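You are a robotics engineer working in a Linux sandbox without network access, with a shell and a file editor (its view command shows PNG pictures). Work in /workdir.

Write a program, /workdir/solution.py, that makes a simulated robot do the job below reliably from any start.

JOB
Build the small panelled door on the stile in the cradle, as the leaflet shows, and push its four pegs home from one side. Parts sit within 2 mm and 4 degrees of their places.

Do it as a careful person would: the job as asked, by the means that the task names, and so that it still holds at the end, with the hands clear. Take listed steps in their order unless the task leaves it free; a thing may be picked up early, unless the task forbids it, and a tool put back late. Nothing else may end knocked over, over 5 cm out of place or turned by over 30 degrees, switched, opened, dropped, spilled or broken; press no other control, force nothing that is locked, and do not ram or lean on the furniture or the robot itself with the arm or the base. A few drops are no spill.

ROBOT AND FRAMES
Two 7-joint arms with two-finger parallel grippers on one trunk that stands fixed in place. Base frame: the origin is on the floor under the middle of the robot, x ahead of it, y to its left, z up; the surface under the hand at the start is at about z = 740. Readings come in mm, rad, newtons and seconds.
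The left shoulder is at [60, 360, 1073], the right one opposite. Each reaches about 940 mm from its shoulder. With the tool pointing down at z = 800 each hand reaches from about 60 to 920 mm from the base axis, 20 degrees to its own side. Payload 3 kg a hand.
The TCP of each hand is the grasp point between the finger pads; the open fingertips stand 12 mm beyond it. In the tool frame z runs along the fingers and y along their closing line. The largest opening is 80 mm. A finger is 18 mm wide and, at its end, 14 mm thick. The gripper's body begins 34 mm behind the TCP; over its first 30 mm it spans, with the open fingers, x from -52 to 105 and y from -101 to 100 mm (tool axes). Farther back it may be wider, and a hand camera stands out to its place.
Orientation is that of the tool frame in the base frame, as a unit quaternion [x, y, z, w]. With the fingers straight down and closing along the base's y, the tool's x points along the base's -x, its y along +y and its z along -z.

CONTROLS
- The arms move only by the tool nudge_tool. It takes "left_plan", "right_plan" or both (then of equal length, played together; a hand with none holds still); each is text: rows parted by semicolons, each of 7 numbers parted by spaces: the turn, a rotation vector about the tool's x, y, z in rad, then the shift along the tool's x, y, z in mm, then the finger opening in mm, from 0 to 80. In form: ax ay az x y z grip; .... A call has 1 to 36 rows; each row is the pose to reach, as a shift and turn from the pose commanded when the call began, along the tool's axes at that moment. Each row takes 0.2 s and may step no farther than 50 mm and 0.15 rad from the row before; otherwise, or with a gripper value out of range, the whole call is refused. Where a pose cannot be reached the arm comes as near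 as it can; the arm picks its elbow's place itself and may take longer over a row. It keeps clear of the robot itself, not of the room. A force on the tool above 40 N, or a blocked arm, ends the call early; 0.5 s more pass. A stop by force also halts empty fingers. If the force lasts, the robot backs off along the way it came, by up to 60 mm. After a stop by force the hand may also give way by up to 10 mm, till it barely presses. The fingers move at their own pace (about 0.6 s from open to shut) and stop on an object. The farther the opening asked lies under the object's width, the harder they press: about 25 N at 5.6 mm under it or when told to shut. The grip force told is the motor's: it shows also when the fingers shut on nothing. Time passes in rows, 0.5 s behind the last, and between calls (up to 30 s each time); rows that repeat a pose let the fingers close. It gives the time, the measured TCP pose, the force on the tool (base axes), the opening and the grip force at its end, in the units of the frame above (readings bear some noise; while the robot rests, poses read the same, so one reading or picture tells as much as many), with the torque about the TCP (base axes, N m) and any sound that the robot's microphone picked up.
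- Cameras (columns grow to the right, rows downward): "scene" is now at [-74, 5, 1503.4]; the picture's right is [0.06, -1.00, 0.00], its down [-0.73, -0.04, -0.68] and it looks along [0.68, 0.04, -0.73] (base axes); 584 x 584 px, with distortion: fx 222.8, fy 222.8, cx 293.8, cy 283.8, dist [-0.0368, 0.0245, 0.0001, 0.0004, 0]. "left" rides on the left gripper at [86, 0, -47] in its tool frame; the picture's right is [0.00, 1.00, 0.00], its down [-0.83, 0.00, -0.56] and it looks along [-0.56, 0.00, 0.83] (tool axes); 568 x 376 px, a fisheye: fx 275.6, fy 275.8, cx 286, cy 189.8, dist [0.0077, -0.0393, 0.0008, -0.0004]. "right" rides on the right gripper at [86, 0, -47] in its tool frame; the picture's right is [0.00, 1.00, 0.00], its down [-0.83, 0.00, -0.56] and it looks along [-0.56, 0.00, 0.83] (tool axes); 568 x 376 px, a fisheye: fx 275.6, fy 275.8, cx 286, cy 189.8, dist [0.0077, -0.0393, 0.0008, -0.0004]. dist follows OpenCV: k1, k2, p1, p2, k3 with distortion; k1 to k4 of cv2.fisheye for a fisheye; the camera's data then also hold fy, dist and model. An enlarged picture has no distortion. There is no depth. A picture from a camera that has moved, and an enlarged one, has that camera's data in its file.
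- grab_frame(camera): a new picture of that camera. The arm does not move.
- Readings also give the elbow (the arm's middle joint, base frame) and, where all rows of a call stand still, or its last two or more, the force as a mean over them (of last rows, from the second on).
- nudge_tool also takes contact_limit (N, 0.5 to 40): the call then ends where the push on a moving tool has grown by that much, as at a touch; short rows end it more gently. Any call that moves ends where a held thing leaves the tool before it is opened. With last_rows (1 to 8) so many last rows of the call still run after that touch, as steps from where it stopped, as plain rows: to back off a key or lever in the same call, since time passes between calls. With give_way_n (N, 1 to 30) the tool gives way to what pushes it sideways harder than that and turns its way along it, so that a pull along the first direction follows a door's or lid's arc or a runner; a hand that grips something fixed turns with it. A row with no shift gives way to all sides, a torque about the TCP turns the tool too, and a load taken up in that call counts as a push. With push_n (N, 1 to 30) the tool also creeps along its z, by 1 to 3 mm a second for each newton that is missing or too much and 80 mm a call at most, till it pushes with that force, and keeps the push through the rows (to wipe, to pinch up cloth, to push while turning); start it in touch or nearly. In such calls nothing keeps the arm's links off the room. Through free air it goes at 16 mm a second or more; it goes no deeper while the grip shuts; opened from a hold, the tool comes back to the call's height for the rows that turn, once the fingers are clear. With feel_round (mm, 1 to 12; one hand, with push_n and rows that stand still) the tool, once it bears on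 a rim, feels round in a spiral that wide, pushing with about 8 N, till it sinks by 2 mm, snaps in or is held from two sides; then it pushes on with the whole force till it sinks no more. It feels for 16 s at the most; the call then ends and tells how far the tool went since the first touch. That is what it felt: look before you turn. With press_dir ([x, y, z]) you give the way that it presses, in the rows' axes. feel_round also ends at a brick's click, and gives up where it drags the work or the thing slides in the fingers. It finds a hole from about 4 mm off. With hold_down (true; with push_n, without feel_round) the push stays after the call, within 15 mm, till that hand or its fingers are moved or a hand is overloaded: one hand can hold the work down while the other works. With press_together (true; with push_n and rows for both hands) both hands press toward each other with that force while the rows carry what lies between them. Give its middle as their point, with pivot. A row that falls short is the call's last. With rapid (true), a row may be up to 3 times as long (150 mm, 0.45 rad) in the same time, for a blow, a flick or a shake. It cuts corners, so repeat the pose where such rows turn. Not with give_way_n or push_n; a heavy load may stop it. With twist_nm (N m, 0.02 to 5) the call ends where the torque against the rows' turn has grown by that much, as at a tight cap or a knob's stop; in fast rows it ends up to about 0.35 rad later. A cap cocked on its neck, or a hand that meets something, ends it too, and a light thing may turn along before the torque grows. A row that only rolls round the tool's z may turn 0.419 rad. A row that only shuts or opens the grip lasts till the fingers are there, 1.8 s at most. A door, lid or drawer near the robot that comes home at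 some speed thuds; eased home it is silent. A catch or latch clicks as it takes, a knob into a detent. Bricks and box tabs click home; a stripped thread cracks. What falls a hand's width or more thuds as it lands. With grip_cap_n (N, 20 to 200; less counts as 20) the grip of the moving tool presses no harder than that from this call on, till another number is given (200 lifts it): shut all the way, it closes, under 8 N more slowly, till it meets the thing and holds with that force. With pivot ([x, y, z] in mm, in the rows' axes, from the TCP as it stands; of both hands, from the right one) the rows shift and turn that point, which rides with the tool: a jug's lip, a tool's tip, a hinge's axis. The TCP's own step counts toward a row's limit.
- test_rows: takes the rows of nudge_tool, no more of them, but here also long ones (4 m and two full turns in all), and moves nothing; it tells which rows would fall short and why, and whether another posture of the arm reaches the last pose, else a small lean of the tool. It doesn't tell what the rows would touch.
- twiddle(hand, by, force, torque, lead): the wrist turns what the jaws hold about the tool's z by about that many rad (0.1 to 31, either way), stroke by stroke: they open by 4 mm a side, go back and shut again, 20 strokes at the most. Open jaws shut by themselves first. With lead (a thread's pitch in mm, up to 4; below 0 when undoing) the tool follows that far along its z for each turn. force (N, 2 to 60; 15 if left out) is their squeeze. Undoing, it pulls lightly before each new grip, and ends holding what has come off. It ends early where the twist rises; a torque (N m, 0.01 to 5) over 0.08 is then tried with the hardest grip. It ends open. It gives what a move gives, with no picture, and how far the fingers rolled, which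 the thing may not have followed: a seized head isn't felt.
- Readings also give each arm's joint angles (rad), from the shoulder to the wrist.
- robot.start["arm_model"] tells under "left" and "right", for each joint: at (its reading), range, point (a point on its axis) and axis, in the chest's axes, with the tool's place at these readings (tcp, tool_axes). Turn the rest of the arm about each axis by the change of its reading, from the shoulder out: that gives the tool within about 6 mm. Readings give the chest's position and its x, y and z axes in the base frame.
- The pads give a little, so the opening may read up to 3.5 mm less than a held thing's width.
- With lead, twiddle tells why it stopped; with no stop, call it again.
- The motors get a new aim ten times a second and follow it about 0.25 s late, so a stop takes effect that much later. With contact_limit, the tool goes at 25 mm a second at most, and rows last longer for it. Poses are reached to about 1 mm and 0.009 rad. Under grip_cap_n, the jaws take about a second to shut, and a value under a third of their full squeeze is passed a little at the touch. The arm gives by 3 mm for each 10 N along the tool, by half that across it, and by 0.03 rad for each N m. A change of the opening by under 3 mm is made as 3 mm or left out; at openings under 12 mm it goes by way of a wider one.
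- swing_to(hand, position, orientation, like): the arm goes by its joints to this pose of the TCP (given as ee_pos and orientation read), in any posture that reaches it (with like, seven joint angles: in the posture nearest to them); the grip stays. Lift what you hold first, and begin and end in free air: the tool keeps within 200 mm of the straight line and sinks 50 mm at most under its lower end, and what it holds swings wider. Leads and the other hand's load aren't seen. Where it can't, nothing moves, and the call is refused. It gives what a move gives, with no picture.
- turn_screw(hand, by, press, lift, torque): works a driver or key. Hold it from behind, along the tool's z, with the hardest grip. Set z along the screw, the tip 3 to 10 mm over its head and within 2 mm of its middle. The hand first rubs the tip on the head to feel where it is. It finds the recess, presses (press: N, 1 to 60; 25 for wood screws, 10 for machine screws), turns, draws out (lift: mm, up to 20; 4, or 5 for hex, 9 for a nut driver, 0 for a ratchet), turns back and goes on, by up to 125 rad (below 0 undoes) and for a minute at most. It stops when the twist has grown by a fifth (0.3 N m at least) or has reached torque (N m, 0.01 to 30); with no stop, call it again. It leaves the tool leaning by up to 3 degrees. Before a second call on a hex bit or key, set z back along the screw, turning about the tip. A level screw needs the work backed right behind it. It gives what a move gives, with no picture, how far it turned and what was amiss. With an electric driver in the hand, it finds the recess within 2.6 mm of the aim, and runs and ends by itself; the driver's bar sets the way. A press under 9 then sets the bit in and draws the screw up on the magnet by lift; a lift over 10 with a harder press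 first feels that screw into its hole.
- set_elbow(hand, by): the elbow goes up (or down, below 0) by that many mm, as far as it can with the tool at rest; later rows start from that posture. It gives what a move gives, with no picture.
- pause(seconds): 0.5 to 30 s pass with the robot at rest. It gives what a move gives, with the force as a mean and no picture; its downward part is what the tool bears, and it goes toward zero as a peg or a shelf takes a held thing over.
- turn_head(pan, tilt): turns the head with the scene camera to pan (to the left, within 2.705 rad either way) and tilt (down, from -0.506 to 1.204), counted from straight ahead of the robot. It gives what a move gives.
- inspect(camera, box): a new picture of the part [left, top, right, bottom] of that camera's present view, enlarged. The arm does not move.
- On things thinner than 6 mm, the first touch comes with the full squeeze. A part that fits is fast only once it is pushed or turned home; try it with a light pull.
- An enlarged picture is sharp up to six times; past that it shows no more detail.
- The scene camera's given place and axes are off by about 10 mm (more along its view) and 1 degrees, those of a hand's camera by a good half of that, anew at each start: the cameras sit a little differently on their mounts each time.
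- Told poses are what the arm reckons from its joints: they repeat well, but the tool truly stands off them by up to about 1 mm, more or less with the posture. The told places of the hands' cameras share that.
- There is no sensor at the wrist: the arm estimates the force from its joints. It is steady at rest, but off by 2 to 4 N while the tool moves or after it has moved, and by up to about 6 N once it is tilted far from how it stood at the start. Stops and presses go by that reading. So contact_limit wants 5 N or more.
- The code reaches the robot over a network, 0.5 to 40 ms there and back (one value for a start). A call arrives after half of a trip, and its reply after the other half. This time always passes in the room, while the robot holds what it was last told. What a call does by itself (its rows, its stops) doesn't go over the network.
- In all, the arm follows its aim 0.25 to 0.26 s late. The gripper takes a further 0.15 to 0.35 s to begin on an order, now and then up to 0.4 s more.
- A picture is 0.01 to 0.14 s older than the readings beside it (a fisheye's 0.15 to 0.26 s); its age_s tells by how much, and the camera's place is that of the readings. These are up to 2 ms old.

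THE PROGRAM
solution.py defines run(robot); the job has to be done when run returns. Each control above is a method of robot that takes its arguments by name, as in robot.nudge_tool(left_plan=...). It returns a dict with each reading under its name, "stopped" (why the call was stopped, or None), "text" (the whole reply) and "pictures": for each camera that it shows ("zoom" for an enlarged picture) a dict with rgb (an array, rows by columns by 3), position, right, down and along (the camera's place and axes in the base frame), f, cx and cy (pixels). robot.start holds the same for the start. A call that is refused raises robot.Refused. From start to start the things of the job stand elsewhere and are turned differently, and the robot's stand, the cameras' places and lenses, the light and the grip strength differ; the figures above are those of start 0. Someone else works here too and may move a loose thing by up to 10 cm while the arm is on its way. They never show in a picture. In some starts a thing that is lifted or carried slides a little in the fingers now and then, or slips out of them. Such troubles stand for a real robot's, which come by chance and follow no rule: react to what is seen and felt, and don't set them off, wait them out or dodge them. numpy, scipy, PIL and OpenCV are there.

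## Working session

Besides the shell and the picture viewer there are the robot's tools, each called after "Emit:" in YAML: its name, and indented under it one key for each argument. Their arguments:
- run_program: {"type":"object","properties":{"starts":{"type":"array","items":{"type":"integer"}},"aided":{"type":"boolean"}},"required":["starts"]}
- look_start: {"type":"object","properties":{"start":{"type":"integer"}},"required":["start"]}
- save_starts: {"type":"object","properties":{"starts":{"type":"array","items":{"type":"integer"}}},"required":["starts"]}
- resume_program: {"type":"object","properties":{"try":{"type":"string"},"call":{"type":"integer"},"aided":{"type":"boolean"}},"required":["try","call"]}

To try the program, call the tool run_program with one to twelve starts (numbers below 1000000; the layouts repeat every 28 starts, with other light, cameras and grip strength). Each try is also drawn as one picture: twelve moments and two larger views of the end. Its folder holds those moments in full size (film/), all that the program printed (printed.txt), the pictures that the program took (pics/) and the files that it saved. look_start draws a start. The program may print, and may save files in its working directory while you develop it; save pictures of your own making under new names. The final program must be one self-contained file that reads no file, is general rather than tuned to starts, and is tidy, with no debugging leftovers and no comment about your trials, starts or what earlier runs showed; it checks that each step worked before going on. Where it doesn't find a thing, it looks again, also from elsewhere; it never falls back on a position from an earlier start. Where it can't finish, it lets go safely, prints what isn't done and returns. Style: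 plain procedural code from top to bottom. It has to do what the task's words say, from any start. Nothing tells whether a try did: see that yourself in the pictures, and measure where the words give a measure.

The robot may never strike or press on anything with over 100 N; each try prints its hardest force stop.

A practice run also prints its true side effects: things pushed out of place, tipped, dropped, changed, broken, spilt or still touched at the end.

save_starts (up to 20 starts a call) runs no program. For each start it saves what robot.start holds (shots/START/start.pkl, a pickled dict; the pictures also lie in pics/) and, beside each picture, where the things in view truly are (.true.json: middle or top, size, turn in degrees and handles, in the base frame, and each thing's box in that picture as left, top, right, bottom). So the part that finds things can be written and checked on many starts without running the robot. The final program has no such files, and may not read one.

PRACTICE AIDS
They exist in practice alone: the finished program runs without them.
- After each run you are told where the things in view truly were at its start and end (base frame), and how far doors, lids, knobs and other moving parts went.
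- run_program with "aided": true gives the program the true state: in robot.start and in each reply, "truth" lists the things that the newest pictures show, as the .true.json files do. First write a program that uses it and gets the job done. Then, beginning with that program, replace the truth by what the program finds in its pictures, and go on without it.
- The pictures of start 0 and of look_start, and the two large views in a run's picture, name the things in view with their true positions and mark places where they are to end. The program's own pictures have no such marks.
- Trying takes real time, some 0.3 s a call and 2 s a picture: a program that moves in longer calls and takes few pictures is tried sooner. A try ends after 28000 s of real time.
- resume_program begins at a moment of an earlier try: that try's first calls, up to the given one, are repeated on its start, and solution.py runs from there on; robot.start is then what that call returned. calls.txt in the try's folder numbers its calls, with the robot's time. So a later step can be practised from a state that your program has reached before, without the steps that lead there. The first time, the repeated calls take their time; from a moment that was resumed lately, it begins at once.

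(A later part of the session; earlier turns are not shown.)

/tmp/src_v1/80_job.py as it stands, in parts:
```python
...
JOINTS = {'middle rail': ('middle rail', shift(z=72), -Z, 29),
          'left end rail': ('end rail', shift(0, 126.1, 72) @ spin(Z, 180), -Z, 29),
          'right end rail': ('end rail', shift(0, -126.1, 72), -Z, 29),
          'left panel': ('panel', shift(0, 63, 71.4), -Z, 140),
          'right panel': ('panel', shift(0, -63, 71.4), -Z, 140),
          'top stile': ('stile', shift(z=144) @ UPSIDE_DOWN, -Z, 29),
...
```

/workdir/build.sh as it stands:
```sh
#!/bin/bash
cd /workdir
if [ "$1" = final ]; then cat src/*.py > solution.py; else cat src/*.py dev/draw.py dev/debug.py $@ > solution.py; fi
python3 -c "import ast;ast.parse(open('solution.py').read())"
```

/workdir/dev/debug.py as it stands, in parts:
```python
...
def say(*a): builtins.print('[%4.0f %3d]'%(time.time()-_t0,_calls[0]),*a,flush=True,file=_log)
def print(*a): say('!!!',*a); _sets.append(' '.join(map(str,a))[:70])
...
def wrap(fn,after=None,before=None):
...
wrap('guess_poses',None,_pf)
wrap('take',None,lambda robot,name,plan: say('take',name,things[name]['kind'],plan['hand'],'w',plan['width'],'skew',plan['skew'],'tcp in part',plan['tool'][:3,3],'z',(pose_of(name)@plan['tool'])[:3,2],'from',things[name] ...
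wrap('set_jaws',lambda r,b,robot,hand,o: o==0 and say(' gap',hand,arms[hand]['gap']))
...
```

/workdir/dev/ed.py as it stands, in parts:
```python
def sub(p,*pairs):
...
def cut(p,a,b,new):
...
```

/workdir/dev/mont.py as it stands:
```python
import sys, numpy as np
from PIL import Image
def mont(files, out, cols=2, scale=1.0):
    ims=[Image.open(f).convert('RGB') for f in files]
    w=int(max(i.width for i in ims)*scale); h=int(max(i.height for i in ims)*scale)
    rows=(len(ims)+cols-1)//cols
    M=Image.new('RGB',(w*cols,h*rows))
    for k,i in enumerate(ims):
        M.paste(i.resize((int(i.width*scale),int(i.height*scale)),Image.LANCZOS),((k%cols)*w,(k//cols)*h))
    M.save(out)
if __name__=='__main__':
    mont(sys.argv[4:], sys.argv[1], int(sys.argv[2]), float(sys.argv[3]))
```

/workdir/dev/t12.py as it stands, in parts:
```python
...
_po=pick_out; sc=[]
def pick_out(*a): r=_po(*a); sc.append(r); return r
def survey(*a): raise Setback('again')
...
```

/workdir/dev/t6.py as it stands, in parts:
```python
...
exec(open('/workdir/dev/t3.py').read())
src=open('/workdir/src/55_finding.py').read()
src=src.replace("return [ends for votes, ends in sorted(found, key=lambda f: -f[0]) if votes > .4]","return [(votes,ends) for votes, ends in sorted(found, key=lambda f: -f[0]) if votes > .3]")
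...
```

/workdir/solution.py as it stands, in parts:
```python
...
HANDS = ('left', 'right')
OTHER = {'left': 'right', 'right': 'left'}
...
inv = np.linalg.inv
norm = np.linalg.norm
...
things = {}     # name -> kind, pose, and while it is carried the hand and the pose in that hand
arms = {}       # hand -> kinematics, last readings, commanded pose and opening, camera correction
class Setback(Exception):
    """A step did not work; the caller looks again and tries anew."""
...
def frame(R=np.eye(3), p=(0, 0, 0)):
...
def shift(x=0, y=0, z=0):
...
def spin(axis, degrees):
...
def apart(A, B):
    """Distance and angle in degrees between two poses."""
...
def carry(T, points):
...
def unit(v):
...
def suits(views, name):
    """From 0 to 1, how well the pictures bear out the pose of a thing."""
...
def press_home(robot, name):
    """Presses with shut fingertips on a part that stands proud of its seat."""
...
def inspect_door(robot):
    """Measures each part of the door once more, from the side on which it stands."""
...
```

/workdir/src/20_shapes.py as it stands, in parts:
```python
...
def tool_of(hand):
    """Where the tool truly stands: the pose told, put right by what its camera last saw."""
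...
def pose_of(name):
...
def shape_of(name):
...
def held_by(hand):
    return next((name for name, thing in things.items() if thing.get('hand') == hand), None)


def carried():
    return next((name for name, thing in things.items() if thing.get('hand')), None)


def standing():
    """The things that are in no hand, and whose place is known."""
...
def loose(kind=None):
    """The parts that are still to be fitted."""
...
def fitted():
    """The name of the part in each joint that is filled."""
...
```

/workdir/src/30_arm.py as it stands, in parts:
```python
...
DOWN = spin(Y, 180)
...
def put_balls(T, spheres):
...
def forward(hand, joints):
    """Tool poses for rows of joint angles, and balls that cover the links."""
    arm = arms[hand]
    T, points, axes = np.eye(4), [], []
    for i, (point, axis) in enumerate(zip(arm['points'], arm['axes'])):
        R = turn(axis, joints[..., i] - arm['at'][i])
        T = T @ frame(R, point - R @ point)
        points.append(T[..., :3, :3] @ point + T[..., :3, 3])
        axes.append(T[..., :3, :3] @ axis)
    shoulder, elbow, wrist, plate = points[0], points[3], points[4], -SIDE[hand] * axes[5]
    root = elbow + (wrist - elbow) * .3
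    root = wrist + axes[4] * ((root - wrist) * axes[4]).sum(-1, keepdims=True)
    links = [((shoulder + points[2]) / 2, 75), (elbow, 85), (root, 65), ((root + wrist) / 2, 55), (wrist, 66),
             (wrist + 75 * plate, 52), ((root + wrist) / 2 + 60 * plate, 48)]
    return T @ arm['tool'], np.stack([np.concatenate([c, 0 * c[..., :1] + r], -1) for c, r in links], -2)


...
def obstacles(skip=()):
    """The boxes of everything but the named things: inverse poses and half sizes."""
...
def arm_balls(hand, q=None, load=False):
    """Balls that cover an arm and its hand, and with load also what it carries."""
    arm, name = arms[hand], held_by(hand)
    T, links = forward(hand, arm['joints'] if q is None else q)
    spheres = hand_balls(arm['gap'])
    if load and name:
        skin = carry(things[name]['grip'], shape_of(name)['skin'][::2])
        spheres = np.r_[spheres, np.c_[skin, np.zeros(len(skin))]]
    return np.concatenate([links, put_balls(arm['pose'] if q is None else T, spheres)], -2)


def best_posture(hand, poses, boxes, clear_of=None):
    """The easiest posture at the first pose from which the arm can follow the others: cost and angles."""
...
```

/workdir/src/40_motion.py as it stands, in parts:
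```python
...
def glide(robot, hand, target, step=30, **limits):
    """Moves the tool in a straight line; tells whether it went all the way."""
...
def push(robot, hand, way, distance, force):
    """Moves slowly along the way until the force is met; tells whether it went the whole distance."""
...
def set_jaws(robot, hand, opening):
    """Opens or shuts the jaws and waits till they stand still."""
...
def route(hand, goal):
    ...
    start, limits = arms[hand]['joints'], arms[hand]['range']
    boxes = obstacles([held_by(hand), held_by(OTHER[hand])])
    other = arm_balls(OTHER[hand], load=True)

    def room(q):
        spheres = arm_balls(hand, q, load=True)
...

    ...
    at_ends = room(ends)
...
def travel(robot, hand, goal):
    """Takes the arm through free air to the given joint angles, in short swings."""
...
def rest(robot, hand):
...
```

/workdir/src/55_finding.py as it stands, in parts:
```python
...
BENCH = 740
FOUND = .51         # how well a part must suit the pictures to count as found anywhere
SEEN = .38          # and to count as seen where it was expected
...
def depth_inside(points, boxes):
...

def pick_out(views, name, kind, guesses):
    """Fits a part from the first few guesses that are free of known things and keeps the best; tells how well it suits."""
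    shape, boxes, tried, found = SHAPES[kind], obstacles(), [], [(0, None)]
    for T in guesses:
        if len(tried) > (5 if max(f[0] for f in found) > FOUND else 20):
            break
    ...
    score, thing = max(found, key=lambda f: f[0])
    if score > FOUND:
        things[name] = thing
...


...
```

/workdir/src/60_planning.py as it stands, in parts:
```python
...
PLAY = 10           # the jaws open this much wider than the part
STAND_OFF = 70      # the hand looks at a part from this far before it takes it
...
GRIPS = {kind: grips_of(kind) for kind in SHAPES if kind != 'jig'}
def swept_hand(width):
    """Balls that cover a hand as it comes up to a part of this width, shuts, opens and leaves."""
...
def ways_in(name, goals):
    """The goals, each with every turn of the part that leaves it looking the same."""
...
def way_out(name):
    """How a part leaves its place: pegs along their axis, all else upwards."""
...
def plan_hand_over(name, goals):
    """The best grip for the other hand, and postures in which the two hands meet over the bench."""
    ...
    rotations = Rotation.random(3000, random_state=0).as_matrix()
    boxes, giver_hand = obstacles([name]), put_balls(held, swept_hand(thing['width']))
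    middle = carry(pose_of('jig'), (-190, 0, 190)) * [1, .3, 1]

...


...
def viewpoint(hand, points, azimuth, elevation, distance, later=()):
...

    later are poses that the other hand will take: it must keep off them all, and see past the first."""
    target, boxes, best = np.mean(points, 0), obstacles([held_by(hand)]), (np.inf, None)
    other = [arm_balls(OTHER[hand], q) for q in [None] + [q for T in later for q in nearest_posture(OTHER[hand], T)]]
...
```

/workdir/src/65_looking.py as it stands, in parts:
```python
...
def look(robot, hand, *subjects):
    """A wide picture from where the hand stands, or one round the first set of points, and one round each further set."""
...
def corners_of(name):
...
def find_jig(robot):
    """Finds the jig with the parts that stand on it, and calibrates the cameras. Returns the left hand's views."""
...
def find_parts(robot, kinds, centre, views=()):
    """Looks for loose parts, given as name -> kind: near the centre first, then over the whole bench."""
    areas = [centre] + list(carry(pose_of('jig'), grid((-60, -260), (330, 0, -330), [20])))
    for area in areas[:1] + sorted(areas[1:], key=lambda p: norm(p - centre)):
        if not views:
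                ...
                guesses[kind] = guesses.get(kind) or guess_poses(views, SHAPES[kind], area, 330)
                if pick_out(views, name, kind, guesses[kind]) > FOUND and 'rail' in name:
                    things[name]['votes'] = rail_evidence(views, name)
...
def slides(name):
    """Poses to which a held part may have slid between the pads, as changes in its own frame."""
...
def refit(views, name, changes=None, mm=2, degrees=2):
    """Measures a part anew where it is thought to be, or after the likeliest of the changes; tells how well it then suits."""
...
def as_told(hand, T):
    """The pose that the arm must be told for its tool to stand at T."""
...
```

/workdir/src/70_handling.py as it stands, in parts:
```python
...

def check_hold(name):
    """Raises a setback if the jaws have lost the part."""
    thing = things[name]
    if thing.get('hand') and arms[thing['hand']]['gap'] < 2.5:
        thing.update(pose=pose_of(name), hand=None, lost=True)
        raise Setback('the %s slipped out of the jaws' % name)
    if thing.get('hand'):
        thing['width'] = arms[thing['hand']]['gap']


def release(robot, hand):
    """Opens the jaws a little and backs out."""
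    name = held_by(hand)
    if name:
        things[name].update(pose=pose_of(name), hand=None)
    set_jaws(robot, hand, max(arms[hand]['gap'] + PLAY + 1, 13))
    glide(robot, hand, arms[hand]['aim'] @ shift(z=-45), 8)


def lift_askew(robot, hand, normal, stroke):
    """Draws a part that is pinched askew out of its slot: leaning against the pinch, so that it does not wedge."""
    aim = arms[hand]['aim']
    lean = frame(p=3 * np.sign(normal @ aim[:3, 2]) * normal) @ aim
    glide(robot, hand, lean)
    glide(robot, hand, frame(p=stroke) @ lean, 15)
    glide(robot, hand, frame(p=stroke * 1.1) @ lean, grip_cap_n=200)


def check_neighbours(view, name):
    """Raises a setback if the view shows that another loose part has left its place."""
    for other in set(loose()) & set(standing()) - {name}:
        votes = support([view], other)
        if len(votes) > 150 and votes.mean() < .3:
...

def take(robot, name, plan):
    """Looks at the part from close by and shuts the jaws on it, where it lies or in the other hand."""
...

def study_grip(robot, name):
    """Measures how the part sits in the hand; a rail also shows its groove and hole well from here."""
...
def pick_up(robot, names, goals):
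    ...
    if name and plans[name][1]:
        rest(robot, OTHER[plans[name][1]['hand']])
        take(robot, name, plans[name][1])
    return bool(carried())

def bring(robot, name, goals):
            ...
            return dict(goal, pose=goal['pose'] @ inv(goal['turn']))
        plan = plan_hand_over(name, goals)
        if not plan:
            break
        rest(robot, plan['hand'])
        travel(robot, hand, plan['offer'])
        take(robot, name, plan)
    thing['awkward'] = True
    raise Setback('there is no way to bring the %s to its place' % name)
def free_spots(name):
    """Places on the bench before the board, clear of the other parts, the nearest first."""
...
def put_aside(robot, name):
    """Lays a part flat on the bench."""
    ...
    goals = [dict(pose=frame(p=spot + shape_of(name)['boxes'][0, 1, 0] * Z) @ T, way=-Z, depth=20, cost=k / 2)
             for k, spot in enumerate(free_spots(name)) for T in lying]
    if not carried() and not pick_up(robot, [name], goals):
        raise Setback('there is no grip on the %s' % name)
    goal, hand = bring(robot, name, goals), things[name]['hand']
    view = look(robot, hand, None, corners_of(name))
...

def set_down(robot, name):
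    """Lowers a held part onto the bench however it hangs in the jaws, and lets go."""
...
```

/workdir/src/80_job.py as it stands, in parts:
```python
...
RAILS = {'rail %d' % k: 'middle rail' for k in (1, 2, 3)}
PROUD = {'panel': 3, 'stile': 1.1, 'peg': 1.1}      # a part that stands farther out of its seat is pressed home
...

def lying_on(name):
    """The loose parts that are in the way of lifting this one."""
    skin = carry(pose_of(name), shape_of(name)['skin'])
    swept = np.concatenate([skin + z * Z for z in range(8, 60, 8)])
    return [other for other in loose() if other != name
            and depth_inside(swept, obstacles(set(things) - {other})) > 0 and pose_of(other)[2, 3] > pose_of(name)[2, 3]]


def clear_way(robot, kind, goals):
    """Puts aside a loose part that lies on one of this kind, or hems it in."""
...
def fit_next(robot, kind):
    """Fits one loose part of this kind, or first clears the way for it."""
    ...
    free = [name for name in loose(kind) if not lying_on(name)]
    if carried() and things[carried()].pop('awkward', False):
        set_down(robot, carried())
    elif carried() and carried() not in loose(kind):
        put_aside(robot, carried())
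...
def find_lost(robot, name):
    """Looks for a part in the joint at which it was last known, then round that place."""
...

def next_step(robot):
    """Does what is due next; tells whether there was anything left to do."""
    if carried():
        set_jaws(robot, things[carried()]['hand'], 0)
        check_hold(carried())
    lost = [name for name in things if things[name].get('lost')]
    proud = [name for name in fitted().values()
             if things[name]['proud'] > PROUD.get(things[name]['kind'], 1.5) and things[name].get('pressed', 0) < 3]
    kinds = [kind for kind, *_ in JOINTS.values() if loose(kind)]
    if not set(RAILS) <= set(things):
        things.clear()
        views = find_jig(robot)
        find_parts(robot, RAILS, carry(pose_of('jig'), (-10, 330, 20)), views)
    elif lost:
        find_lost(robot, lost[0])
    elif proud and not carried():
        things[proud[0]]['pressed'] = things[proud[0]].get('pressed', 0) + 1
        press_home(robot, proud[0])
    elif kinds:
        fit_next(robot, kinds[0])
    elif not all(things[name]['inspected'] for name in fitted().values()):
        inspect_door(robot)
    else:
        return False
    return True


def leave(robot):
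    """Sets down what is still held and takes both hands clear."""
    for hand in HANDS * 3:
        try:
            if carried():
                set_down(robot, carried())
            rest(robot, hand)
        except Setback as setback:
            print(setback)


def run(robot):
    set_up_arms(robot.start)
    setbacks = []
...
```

```bash
cd /workdir && python3 - <<'E'
exec(open('/workdir/dev/ed.py').read())
sub('20_shapes.py',
'''    return next((name for name, thing in things.items() if thing.get('hand') == hand), None)
''','''    return [name for name, thing in things.items() if thing.get('hand') == hand]
''',
'''    return next((name for name, thing in things.items() if thing.get('hand')), None)
''','''    """The part that is between the jaws of a hand, if there is one."""
    return next((name for name, thing in things.items() if thing.get('hand') and not thing.get('rides')), None)


def let_go(name, lost=False):
    things[name].update(pose=pose_of(name), hand=None, rides=False, lost=lost)
''')
sub('30_arm.py','''    arm, name = arms[hand], held_by(hand)
''','''    arm = arms[hand]
''','''    if load and name:
''','''    for name in held_by(hand) if load else ():
''')
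sub('40_motion.py','obstacles([held_by(hand), held_by(OTHER[hand])])','obstacles(held_by(hand) + held_by(OTHER[hand]))')
sub('55_finding.py','FOUND = .51         # how well a part must suit the pictures to count as found anywhere',
 'FOUND = (.58, .48)  # how well a part must suit the pictures to count as found, in a first and a second search',
 '''def pick_out(views, name, kind, guesses):
    """Fits a part from the first few guesses that are free of known things and keeps the best; tells how well it suits."""''',
 '''def pick_out(views, name, kind, guesses, needed):
    """Fits a part from the first few guesses that are free of known things and keeps the best; tells how well it suits."""''',
 'for f in found) > FOUND else','for f in found) > needed else','    if score > FOUND:','    if score > needed:')
sub('65_looking.py','''    for area in areas[:1] + sorted(areas[1:], key=lambda p: norm(p - centre)):''',
 '''    for needed, area in itertools.product(FOUND, sorted(areas, key=lambda p: norm(p - centre))):''',
 'guesses[kind]) > FOUND and','guesses[kind], needed) > needed and')
sub('60_planning.py','obstacles([held_by(hand)])','obstacles(held_by(hand))',
'''    boxes, giver_hand = obstacles([name]), put_balls(held, swept_hand(thing['width']))
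''','''    boxes, giver_hand = obstacles(held_by(giver)), put_balls(held, swept_hand(thing['width']))
    for other in set(held_by(giver)) - {name}:
        skin = carry(held @ things[other]['grip'], shape_of(other)['skin'])
        giver_hand = np.r_[giver_hand, np.c_[skin, np.zeros(len(skin))]]
''')
cut('70_handling.py','def check_hold','def lift_askew','''def check_hold(name):
    """Raises a setback if the jaws have lost the part."""
    hand = things[name]['hand']
    for held in held_by(hand):
        things[held]['width'] = arms[hand]['gap']
        if arms[hand]['gap'] < 2.5:
            let_go(held, lost=True)
    if not held_by(hand):
        raise Setback('the %s slipped out of the jaws' % name)


def release(robot, hand):
    """Opens the jaws a little and backs out."""
    for name in held_by(hand):
        let_go(name)
    set_jaws(robot, hand, max(arms[hand]['gap'] + PLAY + 1, 13))
    glide(robot, hand, arms[hand]['aim'] @ shift(z=-45), 8)


def reaches_into(name, other, lifts=(0,)):
    """How deep a part reaches into the bulk of another, at most, when it is lifted by these heights."""
    skin = carry(pose_of(name), shape_of(name)['skin'])
    return depth_inside(np.concatenate([skin + z * Z for z in lifts]), obstacles(set(things) - {other}))


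def wedged_with(name):
    """The loose parts that have a tenon in this one's groove, or its tenon in theirs."""
    return [other for other in loose() if other != name and other in standing()
            and max(reaches_into(name, other), reaches_into(other, name)) > 3.5]


''')
cut('70_handling.py','def take(','def study_grip','''def close_in(robot, name, plan):
    """Looks at the part from close by and shuts the jaws on it, where it lies or in the other hand."""
    hand, thing, giver = plan['hand'], things[name], things[name].get('hand')
    set_jaws(robot, hand, plan['width'] + PLAY + abs(plan['skew']) / 3)
    travel(robot, hand, plan['posture'])
    expected = pose_of(name)
    view = look(robot, hand, None, corners_of(name))
    if giver:
        check_hold(name)
    if refit([view], name, slides(name) if giver else None, 2.5 if giver else 2) < SEEN:
        if thing.get('rides') or not giver:
            thing.update(hand=None, rides=False, lost=True)
        raise Setback('the %s is not where it was' % name)
    if max(apart(expected, pose_of(name))) > 6:
        raise Setback('the %s has moved' % name)
    if not giver:
        check_neighbours(view, name)
    target = as_told(hand, pose_of(name) @ plan['tool'] @ shift(z=3) @ spin(X, plan['skew']) @ shift(z=-3))
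    glide(robot, hand, target @ shift(z=-45), grip_cap_n=20 if plan['skew'] else 200)
    if not glide(robot, hand, target, 4, contact_limit=10):
        glide(robot, hand, target @ shift(z=-STAND_OFF))
        thing['failed'] = thing.get('failed', []) + [plan['tool']]
        raise Setback('the hand met something on its way to the %s' % name)
    set_jaws(robot, hand, 0)
    if not -4.5 < arms[hand]['gap'] - plan['width'] < 2 + abs(plan['skew']) / 3:
        release(robot, hand)
        thing['failed'] = thing.get('failed', []) + [plan['tool']]
        raise Setback('the jaws did not close on the %s' % name)
    thing.update(pose=pose_of(name), hand=hand, grip=inv(plan['tool']), rides=False, failed=[])


def lift(robot, name, plan):
    """Takes a part from where it lies. What is wedged in it rides along."""
    hand, stroke, riders = plan['hand'], way_out(name), wedged_with(name)
    rest(robot, OTHER[hand])
    close_in(robot, name, plan)
    tool = things[name]['pose'] @ plan['tool']
    for rider in riders:
        things[rider].update(grip=inv(tool) @ pose_of(rider), hand=hand, rides=True)
    if plan['skew']:
        lift_askew(robot, hand, tool[:3, 1], stroke)
    else:
        glide(robot, hand, frame(p=stroke) @ arms[hand]['aim'], 5)
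    check_hold(name)
    if riders:
        raise Setback('the %s is wedged in the %s' % (riders[0], name))


def hand_over(robot, name, goals):
    """The free hand takes a part from the other one, or pulls it off the part in which it is wedged."""
    giver, taker, host = things[name]['hand'], OTHER[things[name]['hand']], carried()
    plan = not held_by(taker) and plan_hand_over(name, goals)
    if not plan:
        things[host]['awkward'] = True
        raise Setback('there is no way to pass on the %s' % name)
    rest(robot, taker)
    travel(robot, giver, plan['offer'])
    close_in(robot, name, plan)
    if name == host:
        release(robot, giver)
    else:
        glide(robot, taker, frame(p=60 * unit((pose_of(name) - pose_of(host))[:3, 3])) @ arms[taker]['aim'], 3)
    rest(robot, giver)
    check_hold(name)


''')
sub('70_handling.py','''        rest(robot, OTHER[plans[name][1]['hand']])
        take(robot, name, plans[name][1])
''','''        lift(robot, name, plans[name][1])
''','''        plan = plan_hand_over(name, goals)
        if not plan:
            break
        rest(robot, plan['hand'])
        travel(robot, hand, plan['offer'])
        take(robot, name, plan)
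''','''        hand_over(robot, name, goals)
''',
'''             for k, spot in enumerate(free_spots(name)) for T in lying]
    if not carried() and''','''             for k, spot in enumerate(free_spots(name)) for T in lying]
    if things[name].get('rides'):
        hand_over(robot, name, ways_in(name, goals))
    if not carried() and''')
cut('70_handling.py','def set_down',None,'''def set_down(robot, hand):
    """Lowers what a hand holds onto the bench however it hangs in the jaws, and lets go."""
    names = held_by(hand)
    T = frame(p=free_spots(names[0])[0]) @ DOWN
    corners = np.concatenate([carry(things[name]['grip'], shape_of(name)['corners']) for name in names] + [[12 * Z]])
    rest(robot, OTHER[hand])
    cost, posture = best_posture(hand, [shift(z=corners[:, 2].max() + 40) @ T], obstacles(names))
    if np.isfinite(cost):
        travel(robot, hand, posture)
    push(robot, hand, -Z, carry(tool_of(hand), corners)[:, 2].min() - BENCH + 10, 10)
    for name in names:
        let_go(name, lost=True)
    release(robot, hand)


''')
cut('80_job.py','def lying_on','def clear_way','''def lying_on(name):
    """The loose parts that are in the way of lifting this one."""
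    group = [name] + wedged_with(name)
    return [other for other in loose() if other not in group
            and any(reaches_into(low, other, range(8, 60, 8)) > 0 and pose_of(other)[2, 3] > pose_of(low)[2, 3] for low in group)]


''')
sub('80_job.py','''    if carried() and things[carried()].pop('awkward', False):
        set_down(robot, carried())
    elif carried() and carried() not''','''    if carried() and carried() not''')
cut('80_job.py','def next_step','def run(','''def next_step(robot):
    """Does what is due next; tells whether there was anything left to do."""
    busy = [hand for hand in HANDS if held_by(hand)]
    for hand in busy:
        set_jaws(robot, hand, 0)
        check_hold(held_by(hand)[0])
    riders = [name for name in things if things[name].get('rides')]
    lost = [name for name in things if things[name].get('lost')]
    proud = [name for name in fitted().values()
             if things[name]['proud'] > PROUD.get(things[name]['kind'], 1.5) and things[name].get('pressed', 0) < 3]
    kinds = [kind for kind, *_ in JOINTS.values() if loose(kind)]
    if not set(RAILS) <= set(things):
        things.clear()
        views = find_jig(robot)
        find_parts(robot, RAILS, carry(pose_of('jig'), (-10, 330, 20)), views)
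    elif busy and (things[carried()].pop('awkward', False) or len(busy) > 1):
        set_down(robot, things[carried()]['hand'])
    elif riders:
        put_aside(robot, riders[0])
    elif lost and not busy:
        find_lost(robot, lost[0])
    elif proud and not busy:
        things[proud[0]]['pressed'] = things[proud[0]].get('pressed', 0) + 1
        press_home(robot, proud[0])
    elif kinds:
        fit_next(robot, kinds[0])
    elif not all(things[name]['inspected'] for name in fitted().values()):
        inspect_door(robot)
    else:
        return False
    return True


def leave(robot):
    """Sets down what is still held and takes both hands clear."""
    for hand in HANDS * 3:
        try:
            if held_by(hand):
                set_down(robot, hand)
            rest(robot, hand)
        except Setback as setback:
            print(setback)


''')
sub('dev/debug.py',"wrap('take',","wrap('close_in',")
sub('dev/t12.py',"def pick_out(*a)","def pick_out(*a)")
E
grep -n "check_hold" src/*.py | cut -c1-120; ./build.sh; cat dev/resume.py; ls runs/020_start9/*.pkl | head -3; python3 -m pyflakes solution.py 2>&1 | head
```

```text
src/70_handling.py:3:def check_hold(name):
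src/70_handling.py:60:        check_hold(name)
src/70_handling.py:95:    check_hold(name)
src/70_handling.py:115:    check_hold(name)
src/70_handling.py:121:    check_hold(name)
src/70_handling.py:173:    check_hold(name)
src/75_joining.py:34:        check_hold(name)
src/75_joining.py:72:                check_hold(name)
src/80_job.py:68:        check_hold(held_by(hand)[0])
# usage: resume.py RUN CALL [call offset]  -> debug build with the saved state embedded
import sys,base64,subprocess,zlib
run,call=sys.argv[1],int(sys.argv[2])
b=base64.b64encode(zlib.compress(open('/workdir/runs/%s/state_%d.pkl'%(run,call),'rb').read())).decode()
open('/tmp/res.py','w').write('''
import base64,zlib
def set_up_arms(start):
    t,a=pickle.loads(zlib.decompress(base64.b64decode(%r))); things.update(t); arms.update(a); note(start); _calls[0]=%d
'''%(b,call))
subprocess.run(['/workdir/build.sh','/tmp/res.py']+sys.argv[3:])
runs/020_start9/finds.pkl
runs/020_start9/refits.pkl
runs/020_start9/state_0.pkl
python3.13: No module named pyflakes
```

```bash
cd /workdir && python3 dev/resume.py 020_start9 70
```

```text
(no output)
```

Emit:
resume_program:
  try: "020_start9"
  call: 70

```text
start 9: the program ran to its end; ended at 1085 s after 900 calls; force stops 0; side effects: none; picture: runs/021_start9/film.png
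truly, at the start (base frame, mm): end rail middle [844.0, 324.0, 763.0], turned -166.0 degrees; end rail middle [753.0, 423.0, 759.0], turned 102.0 degrees; middle rail middle [793.0, 262.0, 763.0], turned -17.0 degrees; raised panel middle [820.0, -310.0, 812.0], turned -90.0 degrees; raised panel middle [895.0, -310.0, 812.0], turned -90.0 degrees; grooved stile middle [672.0, -10.0, 772.0], turned -90.0 degrees; door peg middle [723.0, -255.0, 792.0], turned -90.0 degrees; door peg middle [723.0, -295.0, 792.0], turned -90.0 degrees; door peg middle [723.0, -335.0, 792.0], turned -90.0 degrees; door peg middle [723.0, -375.0, 792.0], turned -90.0 degrees; grooved stile middle [790.0, -20.0, 796.0], turned -90.0 degrees; door jig board middle [790.0, -20.0, 772.0], turned -90.0 degrees
truly, at the end (base frame, mm): end rail middle [791.0, -146.0, 868.0], turned 90.0 degrees; end rail middle [790.0, 106.0, 868.0], turned 90.0 degrees; middle rail middle [790.0, -20.0, 868.0], turned -91.0 degrees; raised panel middle [790.0, -83.0, 868.0], turned -90.0 degrees; raised panel middle [460.0, 316.0, 747.0], turned -180.0 degrees; grooved stile middle [672.0, -10.0, 772.0], turned -90.0 degrees; door peg middle [723.0, -255.0, 792.0], turned -90.0 degrees; door peg middle [723.0, -295.0, 792.0], turned -90.0 degrees; door peg middle [723.0, -335.0, 792.0], turned -90.0 degrees; door peg middle [723.0, -375.0, 792.0], turned -90.0 degrees; grooved stile middle [790.0, -20.0, 796.0], turned -90.0 degrees
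fitted 4 proud [1.3, 0.1, 0.1, 0.3] ['the far panel has slid in the jaws', 'the far panel would not go in', 'the far panel would not go in', 'the far panel would not go in', 'the far panel would not go in', 'not in place: left panel, top stile, lower left peg, lower right peg, '] 15
```

```bash
cd /workdir && cut -c1-180 runs/021_start9/log.txt | head -120
```

```text
[  23  70] --- step
[  23  70] take rail 3 middle rail left w 40.0 skew 6 tcp in part [-8.9   0.   -0.78] z [-0.07 -0.25 -0.97] from None
[  27  75]  refit v1 rail 3 score 0.88 n [237] moved [ 0.   0.1  0.1 -0.1 -0.2 -0.4] at [793.3 262.6 763.5] views [0.64] [0.4]
[  33  79]  gap left 40.6
[  38  82] !!! the rail 2 is wedged in the rail 3
[  38  82] --- step
[  39  83]  gap left 39.8
[  39  83] put aside rail 2
[  59  87] take rail 2 end rail right w 22.0 skew 0 tcp in part [  0. -13.  20.] z [ 0.39  0.74 -0.55] from left
[  70  94]  refit v2 rail 2 score 0.89 n [182] moved [-0.8 -0.1 -1.1  0.   1.1  0.5] at [601.7  -7.  930.5] views [0.69] [1.2] gap 39.5
[  78  98]  gap right 21.6
[  86 100]    TEXT swing_to heard: thud
[  86 100]    TEXT swing_to stopped (right hand): the held thing left the tool; the commanded pose is now the measured one
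[  86 100] !!! the left arm stopped on its way: stopped (right hand): the held thing left the tool; the commanded pose is now the measured one
[  86 100] --- step
[  87 101]  gap left 0.0
[  87 101] !!! the rail 3 slipped out of the jaws
[  87 101] --- step
[  88 102]  gap right 0.0
[  88 102] !!! the rail 2 slipped out of the jaws
[  88 102] --- step
[ 122 137]  pick_out rail 2 0.76 [748.29 151.59 795.57]
[ 122 137]  votes {'rail 1': ('end', [-49.0, 0.0, -9.0]), 'rail 3': ('mid', [0.0, -94.0, -38.0]), 'rail 2': ('end', [-78.0, 0.0, -87.0])}
[ 122 137] --- step
[ 156 167]  pick_out rail 3 0.73 [680.46 217.32 795.62]
[ 157 167]  votes {'rail 1': ('end', [-49.0, 0.0, -9.0]), 'rail 2': ('end', [-78.0, 0.0, -87.0]), 'rail 3': ('mid', [0.0, -49.0, -46.0])}
[ 157 167] --- step
[ 157 167] take rail 3 middle rail left w 40.0 skew 0 tcp in part [-5.  0. -0.] z [-0. -0. -1.] from None
[ 165 173]  refit v3 rail 3 score 0.80 n [257] moved [-0.  -0.  -0.1 -0.   0.2 -0.2] at [680.6 217.3 795.7] views [0.66] [0.3]
[ 170 177]  gap left 39.5
[ 174 178] !!! the rail 2 is wedged in the rail 3
[ 174 178] --- step
[ 175 179]  gap left 39.5
[ 175 179] put aside rail 2
[ 189 184] take rail 2 end rail right w 40.0 skew 0 tcp in part [  9.   0. -40.] z [ 0.06  1.   -0.01] from left
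[ 201 191]  refit v4 rail 2 score 0.83 n [223] moved [-0.  -0.8  0.1 -1.6 -0.6 -0.4] at [600.8  -6.  930.5] views [0.06] [0.3] gap 39.5
[ 209 195]  gap right 39.5
[ 217 197]    TEXT swing_to stopped (right hand): the held thing left the tool; the commanded pose is now the measured one
[ 217 197] !!! the left arm stopped on its way: stopped (right hand): the held thing left the tool; the commanded pose is now the measured one
[ 217 197] --- step
[ 219 198]  gap left 39.5
[ 220 199]  gap right 0.0
[ 220 199] !!! the rail 2 slipped out of the jaws
[ 220 199] --- step
[ 221 200]  gap left 39.5
[ 225 203]  refit v5 rail 3 score 0.32 n [258] moved [ 0.   0.8  0.3  0.1 -0.   0. ] at [470.1  19.7 911.4] views [0.31] [0.8] gap 39.5
[ 227 203] !!! there is no way to pass on the rail 3
[ 227 203] --- step
[ 231 204]  gap left 39.5
[ 231 204] set down left
[ 248 211]  push left asked 49.9 went 35.0 limit 10 False F [-0.9 -0.7 -2.4]
[ 250 213] --- step
[ 282 245]  pick_out rail 2 0.78 [673.65  21.21 803.38]
[ 282 245]  votes {'rail 1': ('end', [-49.0, 0.0, -9.0]), 'rail 3': ('mid', [0.0, -49.0, -46.0]), 'rail 2': ('end', [-74.0, 0.0, -125.0])}
[ 282 245] --- step
[ 318 276]  pick_out rail 3 0.67 [564.58 250.96 753.94]
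[ 318 276]  votes {'rail 1': ('end', [-49.0, 0.0, -9.0]), 'rail 2': ('end', [-74.0, 0.0, -125.0]), 'rail 3': ('mid', [0.0, -54.0, -55.0])}
[ 318 276] --- step
[ 318 276] take rail 3 middle rail left w 40.0 skew 0 tcp in part [ -5.   0. -20.] z [ 0.05  0.   -1.  ] from None
[ 328 282]  refit v6 rail 3 score 0.73 n [284] moved [ 0.  -0.   0.1  0.   0.  -0.2] at [564.6 251.  753.8] views [0.55] [0.5]
[ 334 286]  gap left 39.8
[ 340 290]  refit v7 rail 3 score 0.80 n [269] moved [-0.3  0.6  0.2 -0.1 -0.4  0.2] at [564.6 250.5 813.9] views [0.21] [0.] gap 39.8
[ 340 290]  votes {'rail 1': ('end', [-49.0, 0.0, -9.0]), 'rail 2': ('end', [-74.0, 0.0, -125.0]), 'rail 3': ('mid', [0.0, -61.0, -62.0])}
[ 349 295] insert rail 3 middle rail left short 0 z [1.   0.01 0.01]
[ 363 306]  refit v8 rail 3 score 0.76 n [245, 422] moved [ 1.1  0.1  0.7  0.3 -0.4 -0.1] at [791.1 -18.9 932.9] views [0.52 0.74] [1.3 0.5] gap 39.8
[ 374 315]  refit v9 rail 3 score 0.81 n [243, 416] moved [-0.   0.1 -0.1 -0.   0.1  0.1] at [790.4 -20.4 903.1] views [0.56 0.69] [1.1 0.3] gap 39.8
[ 381 317]  push left asked 36.6 went 7.0 limit 8 False F [ 1.9  1.3 -1.5]
[ 389 326]  refit v10 rail 3 score 0.81 n [245, 414] moved [-0.2 -0.1  0.2 -0.   0.1 -0.2] at [790.9 -21.4 905.3] views [0.56 0.7 ] [1.1 0.4] gap 39.8
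[ 399 335]  refit v11 rail 3 score 0.80 n [247, 413] moved [-0.2  0.3  0.1 -0.  -0.1  0.1] at [790.4 -20.6 902.5] views [0.57 0.69] [1.1 0.3] gap 39.8
[ 408 337]  push left asked 37.4 went 33.8 limit 8 True F [-0.7  1.6  5. ]
[ 417 347]  refit v12 rail 3 score 0.83 n [239, 451] moved [ 0.2  0.7 -0.1  0.  -0.2 -0.3] at [790.5 -19.8 868.6] views [0.61 0.75] [1.2 0.4]
[ 417 347] SEATED rail 3 middle rail [0.14 0.46 0.32] jig [789.95 -20.09 740.4   -0.03]
[ 417 347] --- step
[ 419 349] take rail 2 end rail left w 40.0 skew 0 tcp in part [-9.  0. -0.] z [-0. -0. -1.] from None
[ 425 356]  refit v13 rail 2 score 0.80 n [303] moved [-0.2  0.  -0.  -0.   0.3 -0.1] at [673.6  21.2 803.6] views [0.65] [0.4]
[ 430 360]  gap left 39.5
[ 437 364]  refit v14 rail 2 score 0.76 n [251] moved [-0.6 -0.  -0.2 -0.2 -0.1 -0.1] at [674.2  21.3 863.6] views [0.6] [0.4] gap 39.5
[ 437 364]  votes {'rail 1': ('end', [-49.0, 0.0, -9.0]), 'rail 2': ('end', [-79.0, 0.0, -129.0])}
[ 444 369] insert rail 2 right end rail left short 0 z [ 1. -0. -0.]
[ 458 380]  refit v15 rail 2 score 0.76 n [258, 273] moved [ 0.9  0.9  0.   0.  -0.1  0.1] at [ 791.1 -145.4  932.3] views [0.53 0.68] [1.  0.1] gap 39.5
[ 468 389]  refit v16 rail 2 score 0.79 n [251, 267] moved [-0.3 -0.2  0.1  0.1 -0.   0.2] at [ 789.7 -146.1  902.8] views [0.55 0.65] [1.2 0.3] gap 39.5
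[ 474 391]  push left asked 37.3 went 8.6 limit 8 False F [ 0.8  2.2 -1.2]
[ 483 400]  refit v17 rail 2 score 0.76 n [253, 266] moved [ 0.  -0.4  0.2  0.1  0.3 -0.1] at [ 789.9 -146.9  905.5] views [0.55 0.65] [0.7 0.3] gap 39.5
[ 492 409]  refit v18 rail 2 score 0.77 n [252, 266] moved [ 0.   0.2 -0.1 -0.  -0.  -0. ] at [ 790.8 -145.6  902.8] views [0.55 0.66] [0.9 0.4] gap 39.5
[ 501 418]  refit v19 rail 2 score 0.77 n [253, 271] moved [-0.2 -0.   0.1  0.   0.1  0. ] at [ 789.8 -146.8  902.4] views [0.54 0.65] [0.9 0.4] gap 39.5
[ 510 420]  push left asked 37.0 went 33.9 limit 8 True F [-0.6  2.3  4.8]
[ 519 430]  refit v20 rail 2 score 0.80 n [256, 299] moved [ 0.1 -0.2  0.1 -0.   0.  -0.2] at [ 790.2 -146.8  868.5] views [0.59 0.7 ] [1.  0.4]
[ 519 430] SEATED rail 2 right end rail [0.05 0.35 0.21] jig [789.63 -20.34 740.37  -0.  ]
[ 519 430] --- step
[ 522 432] take rail 1 end rail left w 40.0 skew 0 tcp in part [-9.  0. -0.] z [-0.   -0.29 -0.96] from None
[ 529 441]  refit v21 rail 1 score 0.12 n [304] moved [-0. -0.  0. -0. -0. -0.] at [752.3 423.  760.2] views [0.32] [0.3]
[ 529 441] !!! the rail 1 is not where it was
[ 529 441] --- step
[ 559 470]  pick_out rail 1 0.71 [840.2  456.33 751.39]
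[ 559 470]  votes {'rail 1': ('end', [-27.0, 0.0, -21.0])}
[ 559 470] --- step
[ 559 470] take rail 1 end rail left w 40.0 skew 0 tcp in part [9. 0. 0.] z [ 0.  0. -1.] from None
[ 569 476]  refit v22 rail 1 score 0.77 n [301] moved [-0.2 -0.  -0.  -0.1 -0.4  0.1] at [840.2 456.3 751.2] views [0.63] [1.1]
[ 573 480]  gap left 39.5
[ 579 484]  refit v23 rail 1 score 0.67 n [251] moved [ 0.6  0.6 -0.3 -0.   0.3 -0.5] at [839.9 455.6 811.2] views [0.39] [0.5] gap 39.5
[ 579 484]  votes {'rail 1': ('end', [-28.0, 0.0, -14.0])}
[ 587 489] insert rail 1 left end rail left short 0 z [ 1.    0.01 -0.01]
[ 600 500]  refit v24 rail 1 score 0.66 n [250, 445] moved [-0.8 -0.6  0.2 -0.  -0.  -0.1] at [791.1 106.3 932.3] views [0.56 0.7 ] [1.2 0.1] gap 39.5
[ 610 509]  refit v25 rail 1 score 0.68 n [251, 457] moved [ 0.3  0.1  0.1  0.1  0.  -0.2] at [789.9 105.8 902.9] views [0.58 0.7 ] [1.2 0.4] gap 39.5
[ 618 511]  push left asked 36.7 went 33.3 limit 8 True F [-0.8  0.2  5.7]
[ 627 521]  refit v26 rail 1 score 0.69 n [256, 461] moved [ 0.   0.4  0.   0.2 -0.1  0.2] at [789.8 105.2 868.5] views [0.64 0.69] [0.9 0.4]
[ 627 521] SEATED rail 1 left end rail [0.3  0.32 0.19] jig [789.73 -20.62 740.34   0.  ]
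[ 627 521] --- step
[ 631 525] take near panel panel right w 14.0 skew 0 tcp in part [ 0.   -8.78 36.9 ] z [-0.    0.26 -0.97] from None
[ 636 531]  refit v27 near panel score 0.80 n [350] moved [ 0.  -0.5  0.6 -0.  -0.  -0. ] at [ 819.8 -311.2  812.4] views [0.69] [0.8]
[ 642 535]  gap right 13.4
[ 648 539]  refit v28 near panel score 0.87 n [151] moved [ 0.1  0.4 -0.3  0.6 -0.3 -0.1] at [ 819.7 -311.   872.3] views [0.66] [0.6] gap 13.4
[ 651 541] insert near panel right panel right short 0 z [-0.    0.25 -0.97]
[ 665 552]  refit v29 near panel score 0.63 n [153, 491] moved [ 0.2  0.5  0.6 -0.6  0.  -0.4] at [ 790.3  -83.  1043.4] views [0.78 0.57] [0.4 0.3] gap 13.4
[ 675 561]  refit v30 near panel score 0.65 n [151, 495] moved [ 0.4  0.  -0.4 -0.1  0.1 -0.1] at [ 790.5  -83.5 1012.5] views [0.76 0.58] [0.3 0.1] gap 13.4
[ 703 565]  push right asked 148.4 went 144.3 limit 8 True F [1.2 2.  6.9]
[ 713 575]  refit v31 near panel score 0.64 n [0, 347] moved [-1.1  0.1  0.4 -0.4 -1.1 -0.3] at [789.3 -83.4 869.2] views [0.79 0.57] [0.5 0.3]
[ 713 575] SEATED near panel right panel [1.28 1.13 1.11] jig [790.23 -20.25 740.35   0.01]
[ 713 575] --- step
[ 716 577] take far panel panel right w 14.0 skew 12 tcp in part [ 0. -8. 32.] z [-0.  0. -1.] from None
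```

```bash
cd /workdir && ls runs/021_start9 | grep -v "^v\|state" ; sed -n '96,102p;195,199p' runs/021_start9/calls.txt | cut -c1-400; python3 dev/mont.py /tmp/m.jpg 2 0.6 runs/021_start9/v002* runs/021_start9/v004* runs/021_start9/v005* runs/021_start9/v023*
```

```text
calls.txt
film
film.png
finds.pkl
log.txt
pics
printed.txt
refits.pkl
solution.py
96 91.8 s nudge_tool
97 93.4 s nudge_tool
98 94.5 s nudge_tool
99 99.2 s nudge_tool
100 100.5 s swing_to
101 101.6 s nudge_tool
102 102.7 s nudge_tool
195 211.0 s nudge_tool
196 215.5 s nudge_tool
197 217.1 s swing_to
198 218.2 s nudge_tool
199 219.3 s nudge_tool
```

View /tmp/m.jpg

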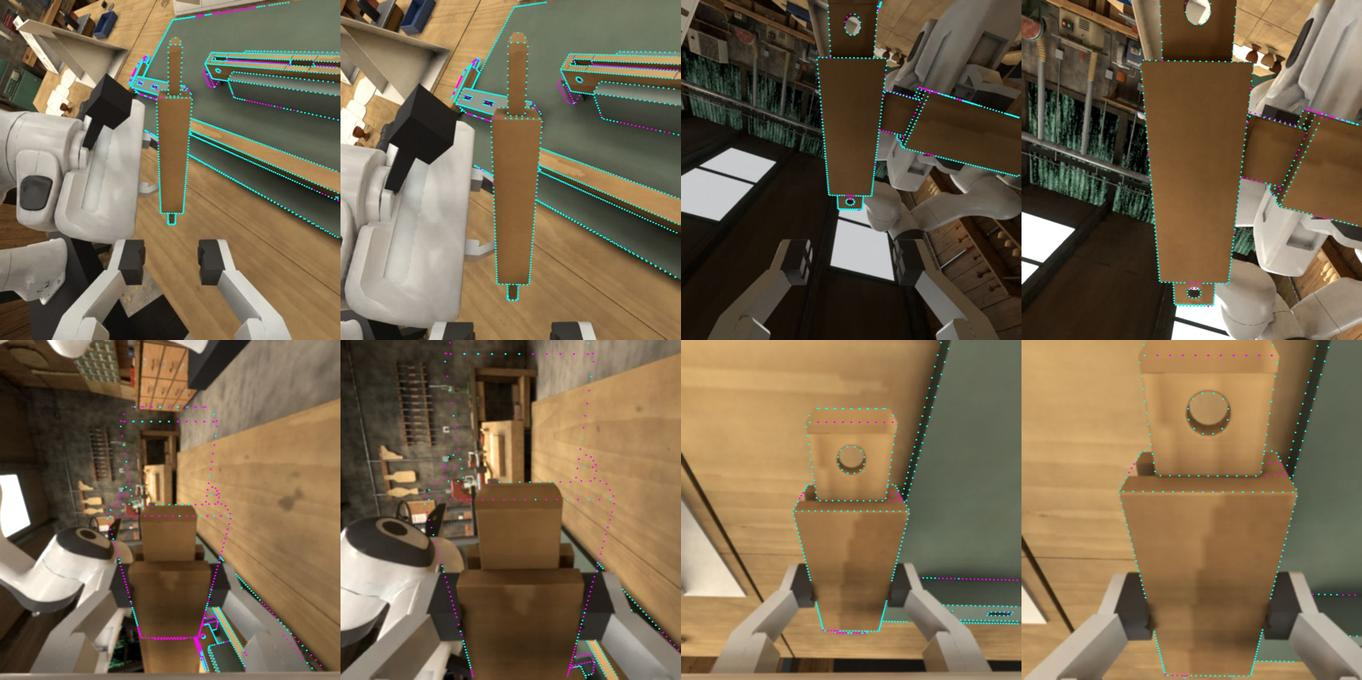

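```bash
cd /workdir && cat > /tmp/x1.py <<'E'

_ci=close_in
_pho=plan_hand_over
def plan_hand_over(name,goals):
    if things[name].get('rides'):
        k=things[name]['kind']; G=GRIPS[k]; GRIPS[k]={key:r[G['width']==40] for key,r in G.items()}
        try: return _pho(name,goals)
        finally: GRIPS[k]=G
    return _pho(name,goals)
def close_in(robot,name,plan):
    host=carried(); _ci(robot,name,plan); taker=plan['hand']; giver=OTHER[taker]
    say('call',_calls[0]); pickle.dump((things,arms),open('state_%d.pkl'%_calls[0],'wb'))
    a,b=(name,host) if reaches_into(name,host)>reaches_into(host,name) else (host,name)
    skin=carry(pose_of(a),shape_of(a)['skin']); d=depth_inside(skin[:,None],obstacles(set(things)-{b})); spot=skin[d>1].mean(0)
    y=pose_of(b)[:3,1]; away=y*np.sign(y@(pose_of(name)-pose_of(host))[:3,3]*0+y@(spot-pose_of(b)[:3,3]))*(1 if a==name else -1)
    n=pose_of(b)[:3,0]; say(a,b,spot,away,n)
    start=arms[taker]['aim']; p0={h:arms[h]['pose'][:3,3] for h in HANDS}; f0={h:arms[h]['force'] for h in HANDS}
    def rep(t): say(t,*['%s d %s F %s gap %.1f'%(h,np.array([(arms[h]['pose'][:3,3]-p0[h])@away]),np.array([(arms[h]['force']-f0[h])@away,norm(arms[h]['force']-f0[h])]),arms[h]['gap']) for h in HANDS])
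    for out in (3,5,7,8,9,10,11,12,14,16,18,22):
        for ang in (0,9,-9,0):
            T=frame(p=spot+away*out)@spin(n,ang)@frame(p=-spot)@start
            arms[taker]['aim']=arms[taker]['aim']; ok=glide(robot,taker,T,3)
            if ang==0 or not ok: rep('out %d ang %d %s'%(out,ang,ok))
    v=look(robot,taker,None,corners_of(host)); refit([v],host,slides(host)); refit([v],name,slides(name)); say('depth',reaches_into(a,b))
    raise RuntimeError('end')
E
python3 dev/resume.py 021_start9 82 /tmp/x1.py
```

```text
(no output)
```

Emit:
resume_program:
  try: "021_start9"
  call: 82

```text
start 9: the program ran to its end; ended at 151 s after 80 calls; force stops 0; side effects: panel door mid is still touched; picture: runs/022_start9/film.png
truly, at the start (base frame, mm): end rail middle [844.0, 324.0, 763.0], turned -166.0 degrees; end rail middle [753.0, 423.0, 759.0], turned 102.0 degrees; middle rail middle [793.0, 262.0, 763.0], turned -17.0 degrees; raised panel middle [820.0, -310.0, 812.0], turned -90.0 degrees; raised panel middle [895.0, -310.0, 812.0], turned -90.0 degrees; grooved stile middle [672.0, -10.0, 772.0], turned -90.0 degrees; door peg middle [723.0, -255.0, 792.0], turned -90.0 degrees; door peg middle [723.0, -295.0, 792.0], turned -90.0 degrees; door peg middle [723.0, -335.0, 792.0], turned -90.0 degrees; door peg middle [723.0, -375.0, 792.0], turned -90.0 degrees; grooved stile middle [790.0, -20.0, 796.0], turned -90.0 degrees; door jig board middle [790.0, -20.0, 772.0], turned -90.0 degrees
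truly, at the end (base frame, mm): end rail middle [450.0, 281.0, 751.0], turned -59.0 degrees; end rail middle [753.0, 423.0, 759.0], turned 102.0 degrees; middle rail middle [524.0, 250.0, 751.0], turned 90.0 degrees; raised panel middle [820.0, -310.0, 812.0], turned -90.0 degrees; raised panel middle [895.0, -310.0, 812.0], turned -90.0 degrees; grooved stile middle [672.0, -10.0, 772.0], turned -90.0 degrees; door peg middle [723.0, -255.0, 792.0], turned -90.0 degrees; door peg middle [723.0, -295.0, 792.0], turned -90.0 degrees; door peg middle [723.0, -335.0, 792.0], turned -90.0 degrees; door peg middle [723.0, -375.0, 792.0], turned -90.0 degrees; grooved stile middle [790.0, -20.0, 796.0], turned -90.0 degrees; door jig board middle [790.0, -20.0, 772.0], turned -90.0 degrees
fitted 0 proud [] ['there is no way to pass on the rail 2', '                                ~~~~~~~~~~~~^^^^^^^^^^^\n  File "solution.py", line 1419, in reaches_into\n    skin = carry(pose_of(name), shape_of(name)[\'skin\'])\n                 ~~~~~~~^^^^^^\n  File "solution.py", line 223, in pose_of\n    thing = things[name]\n            ~~~~~~^^^^^^\nKeyError: None\n'] 2
```

```bash
cd /workdir && python3 - <<'E'
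s=open('/tmp/x1.py').read()
s=s[:s.index('_pho=')]+s[s.index('def close_in'):]
open('/tmp/x1.py','w').write(s)
E
python3 dev/resume.py 021_start9 82 /tmp/x1.py
```

```text
(no output)
```

Emit:
resume_program:
  try: "021_start9"
  call: 82

```text
start 9: the program ran to its end; ended at 150 s after 67 calls; force stops 0; side effects: panel door rail0 is still touched; panel door mid is still touched; picture: runs/023_start9/film.png
truly, at the start (base frame, mm): end rail middle [844.0, 324.0, 763.0], turned -166.0 degrees; end rail middle [753.0, 423.0, 759.0], turned 102.0 degrees; middle rail middle [793.0, 262.0, 763.0], turned -17.0 degrees; raised panel middle [820.0, -310.0, 812.0], turned -90.0 degrees; raised panel middle [895.0, -310.0, 812.0], turned -90.0 degrees; grooved stile middle [672.0, -10.0, 772.0], turned -90.0 degrees; door peg middle [723.0, -255.0, 792.0], turned -90.0 degrees; door peg middle [723.0, -295.0, 792.0], turned -90.0 degrees; door peg middle [723.0, -335.0, 792.0], turned -90.0 degrees; door peg middle [723.0, -375.0, 792.0], turned -90.0 degrees; grooved stile middle [790.0, -20.0, 796.0], turned -90.0 degrees; door jig board middle [790.0, -20.0, 772.0], turned -90.0 degrees
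truly, at the end (base frame, mm): end rail middle [595.0, -16.0, 936.0], turned 74.0 degrees; end rail middle [753.0, 423.0, 759.0], turned 102.0 degrees; middle rail middle [587.0, 35.0, 865.0], turned -139.0 degrees; raised panel middle [820.0, -310.0, 812.0], turned -90.0 degrees; raised panel middle [895.0, -310.0, 812.0], turned -90.0 degrees; grooved stile middle [672.0, -10.0, 772.0], turned -90.0 degrees; door peg middle [723.0, -255.0, 792.0], turned -90.0 degrees; grooved stile middle [790.0, -20.0, 796.0], turned -90.0 degrees; door jig board middle [790.0, -20.0, 772.0], turned -90.0 degrees
fitted 0 proud [] ['   hand_over(robot, name, ways_in(name, goals))\n    ~~~~~~~~~^^^^^^^^^^^^^^^^^^^^^^^^^^^^^^^^^^^\n  File "solution.py", line 1504, in hand_over\n    close_in(robot, name, plan)\n    ~~~~~~~~^^^^^^^^^^^^^^^^^^^\n  File "solution.py", line 1935, in close_in\n    raise RuntimeError(\'end\')\nRuntimeError: end\n'] 1
```

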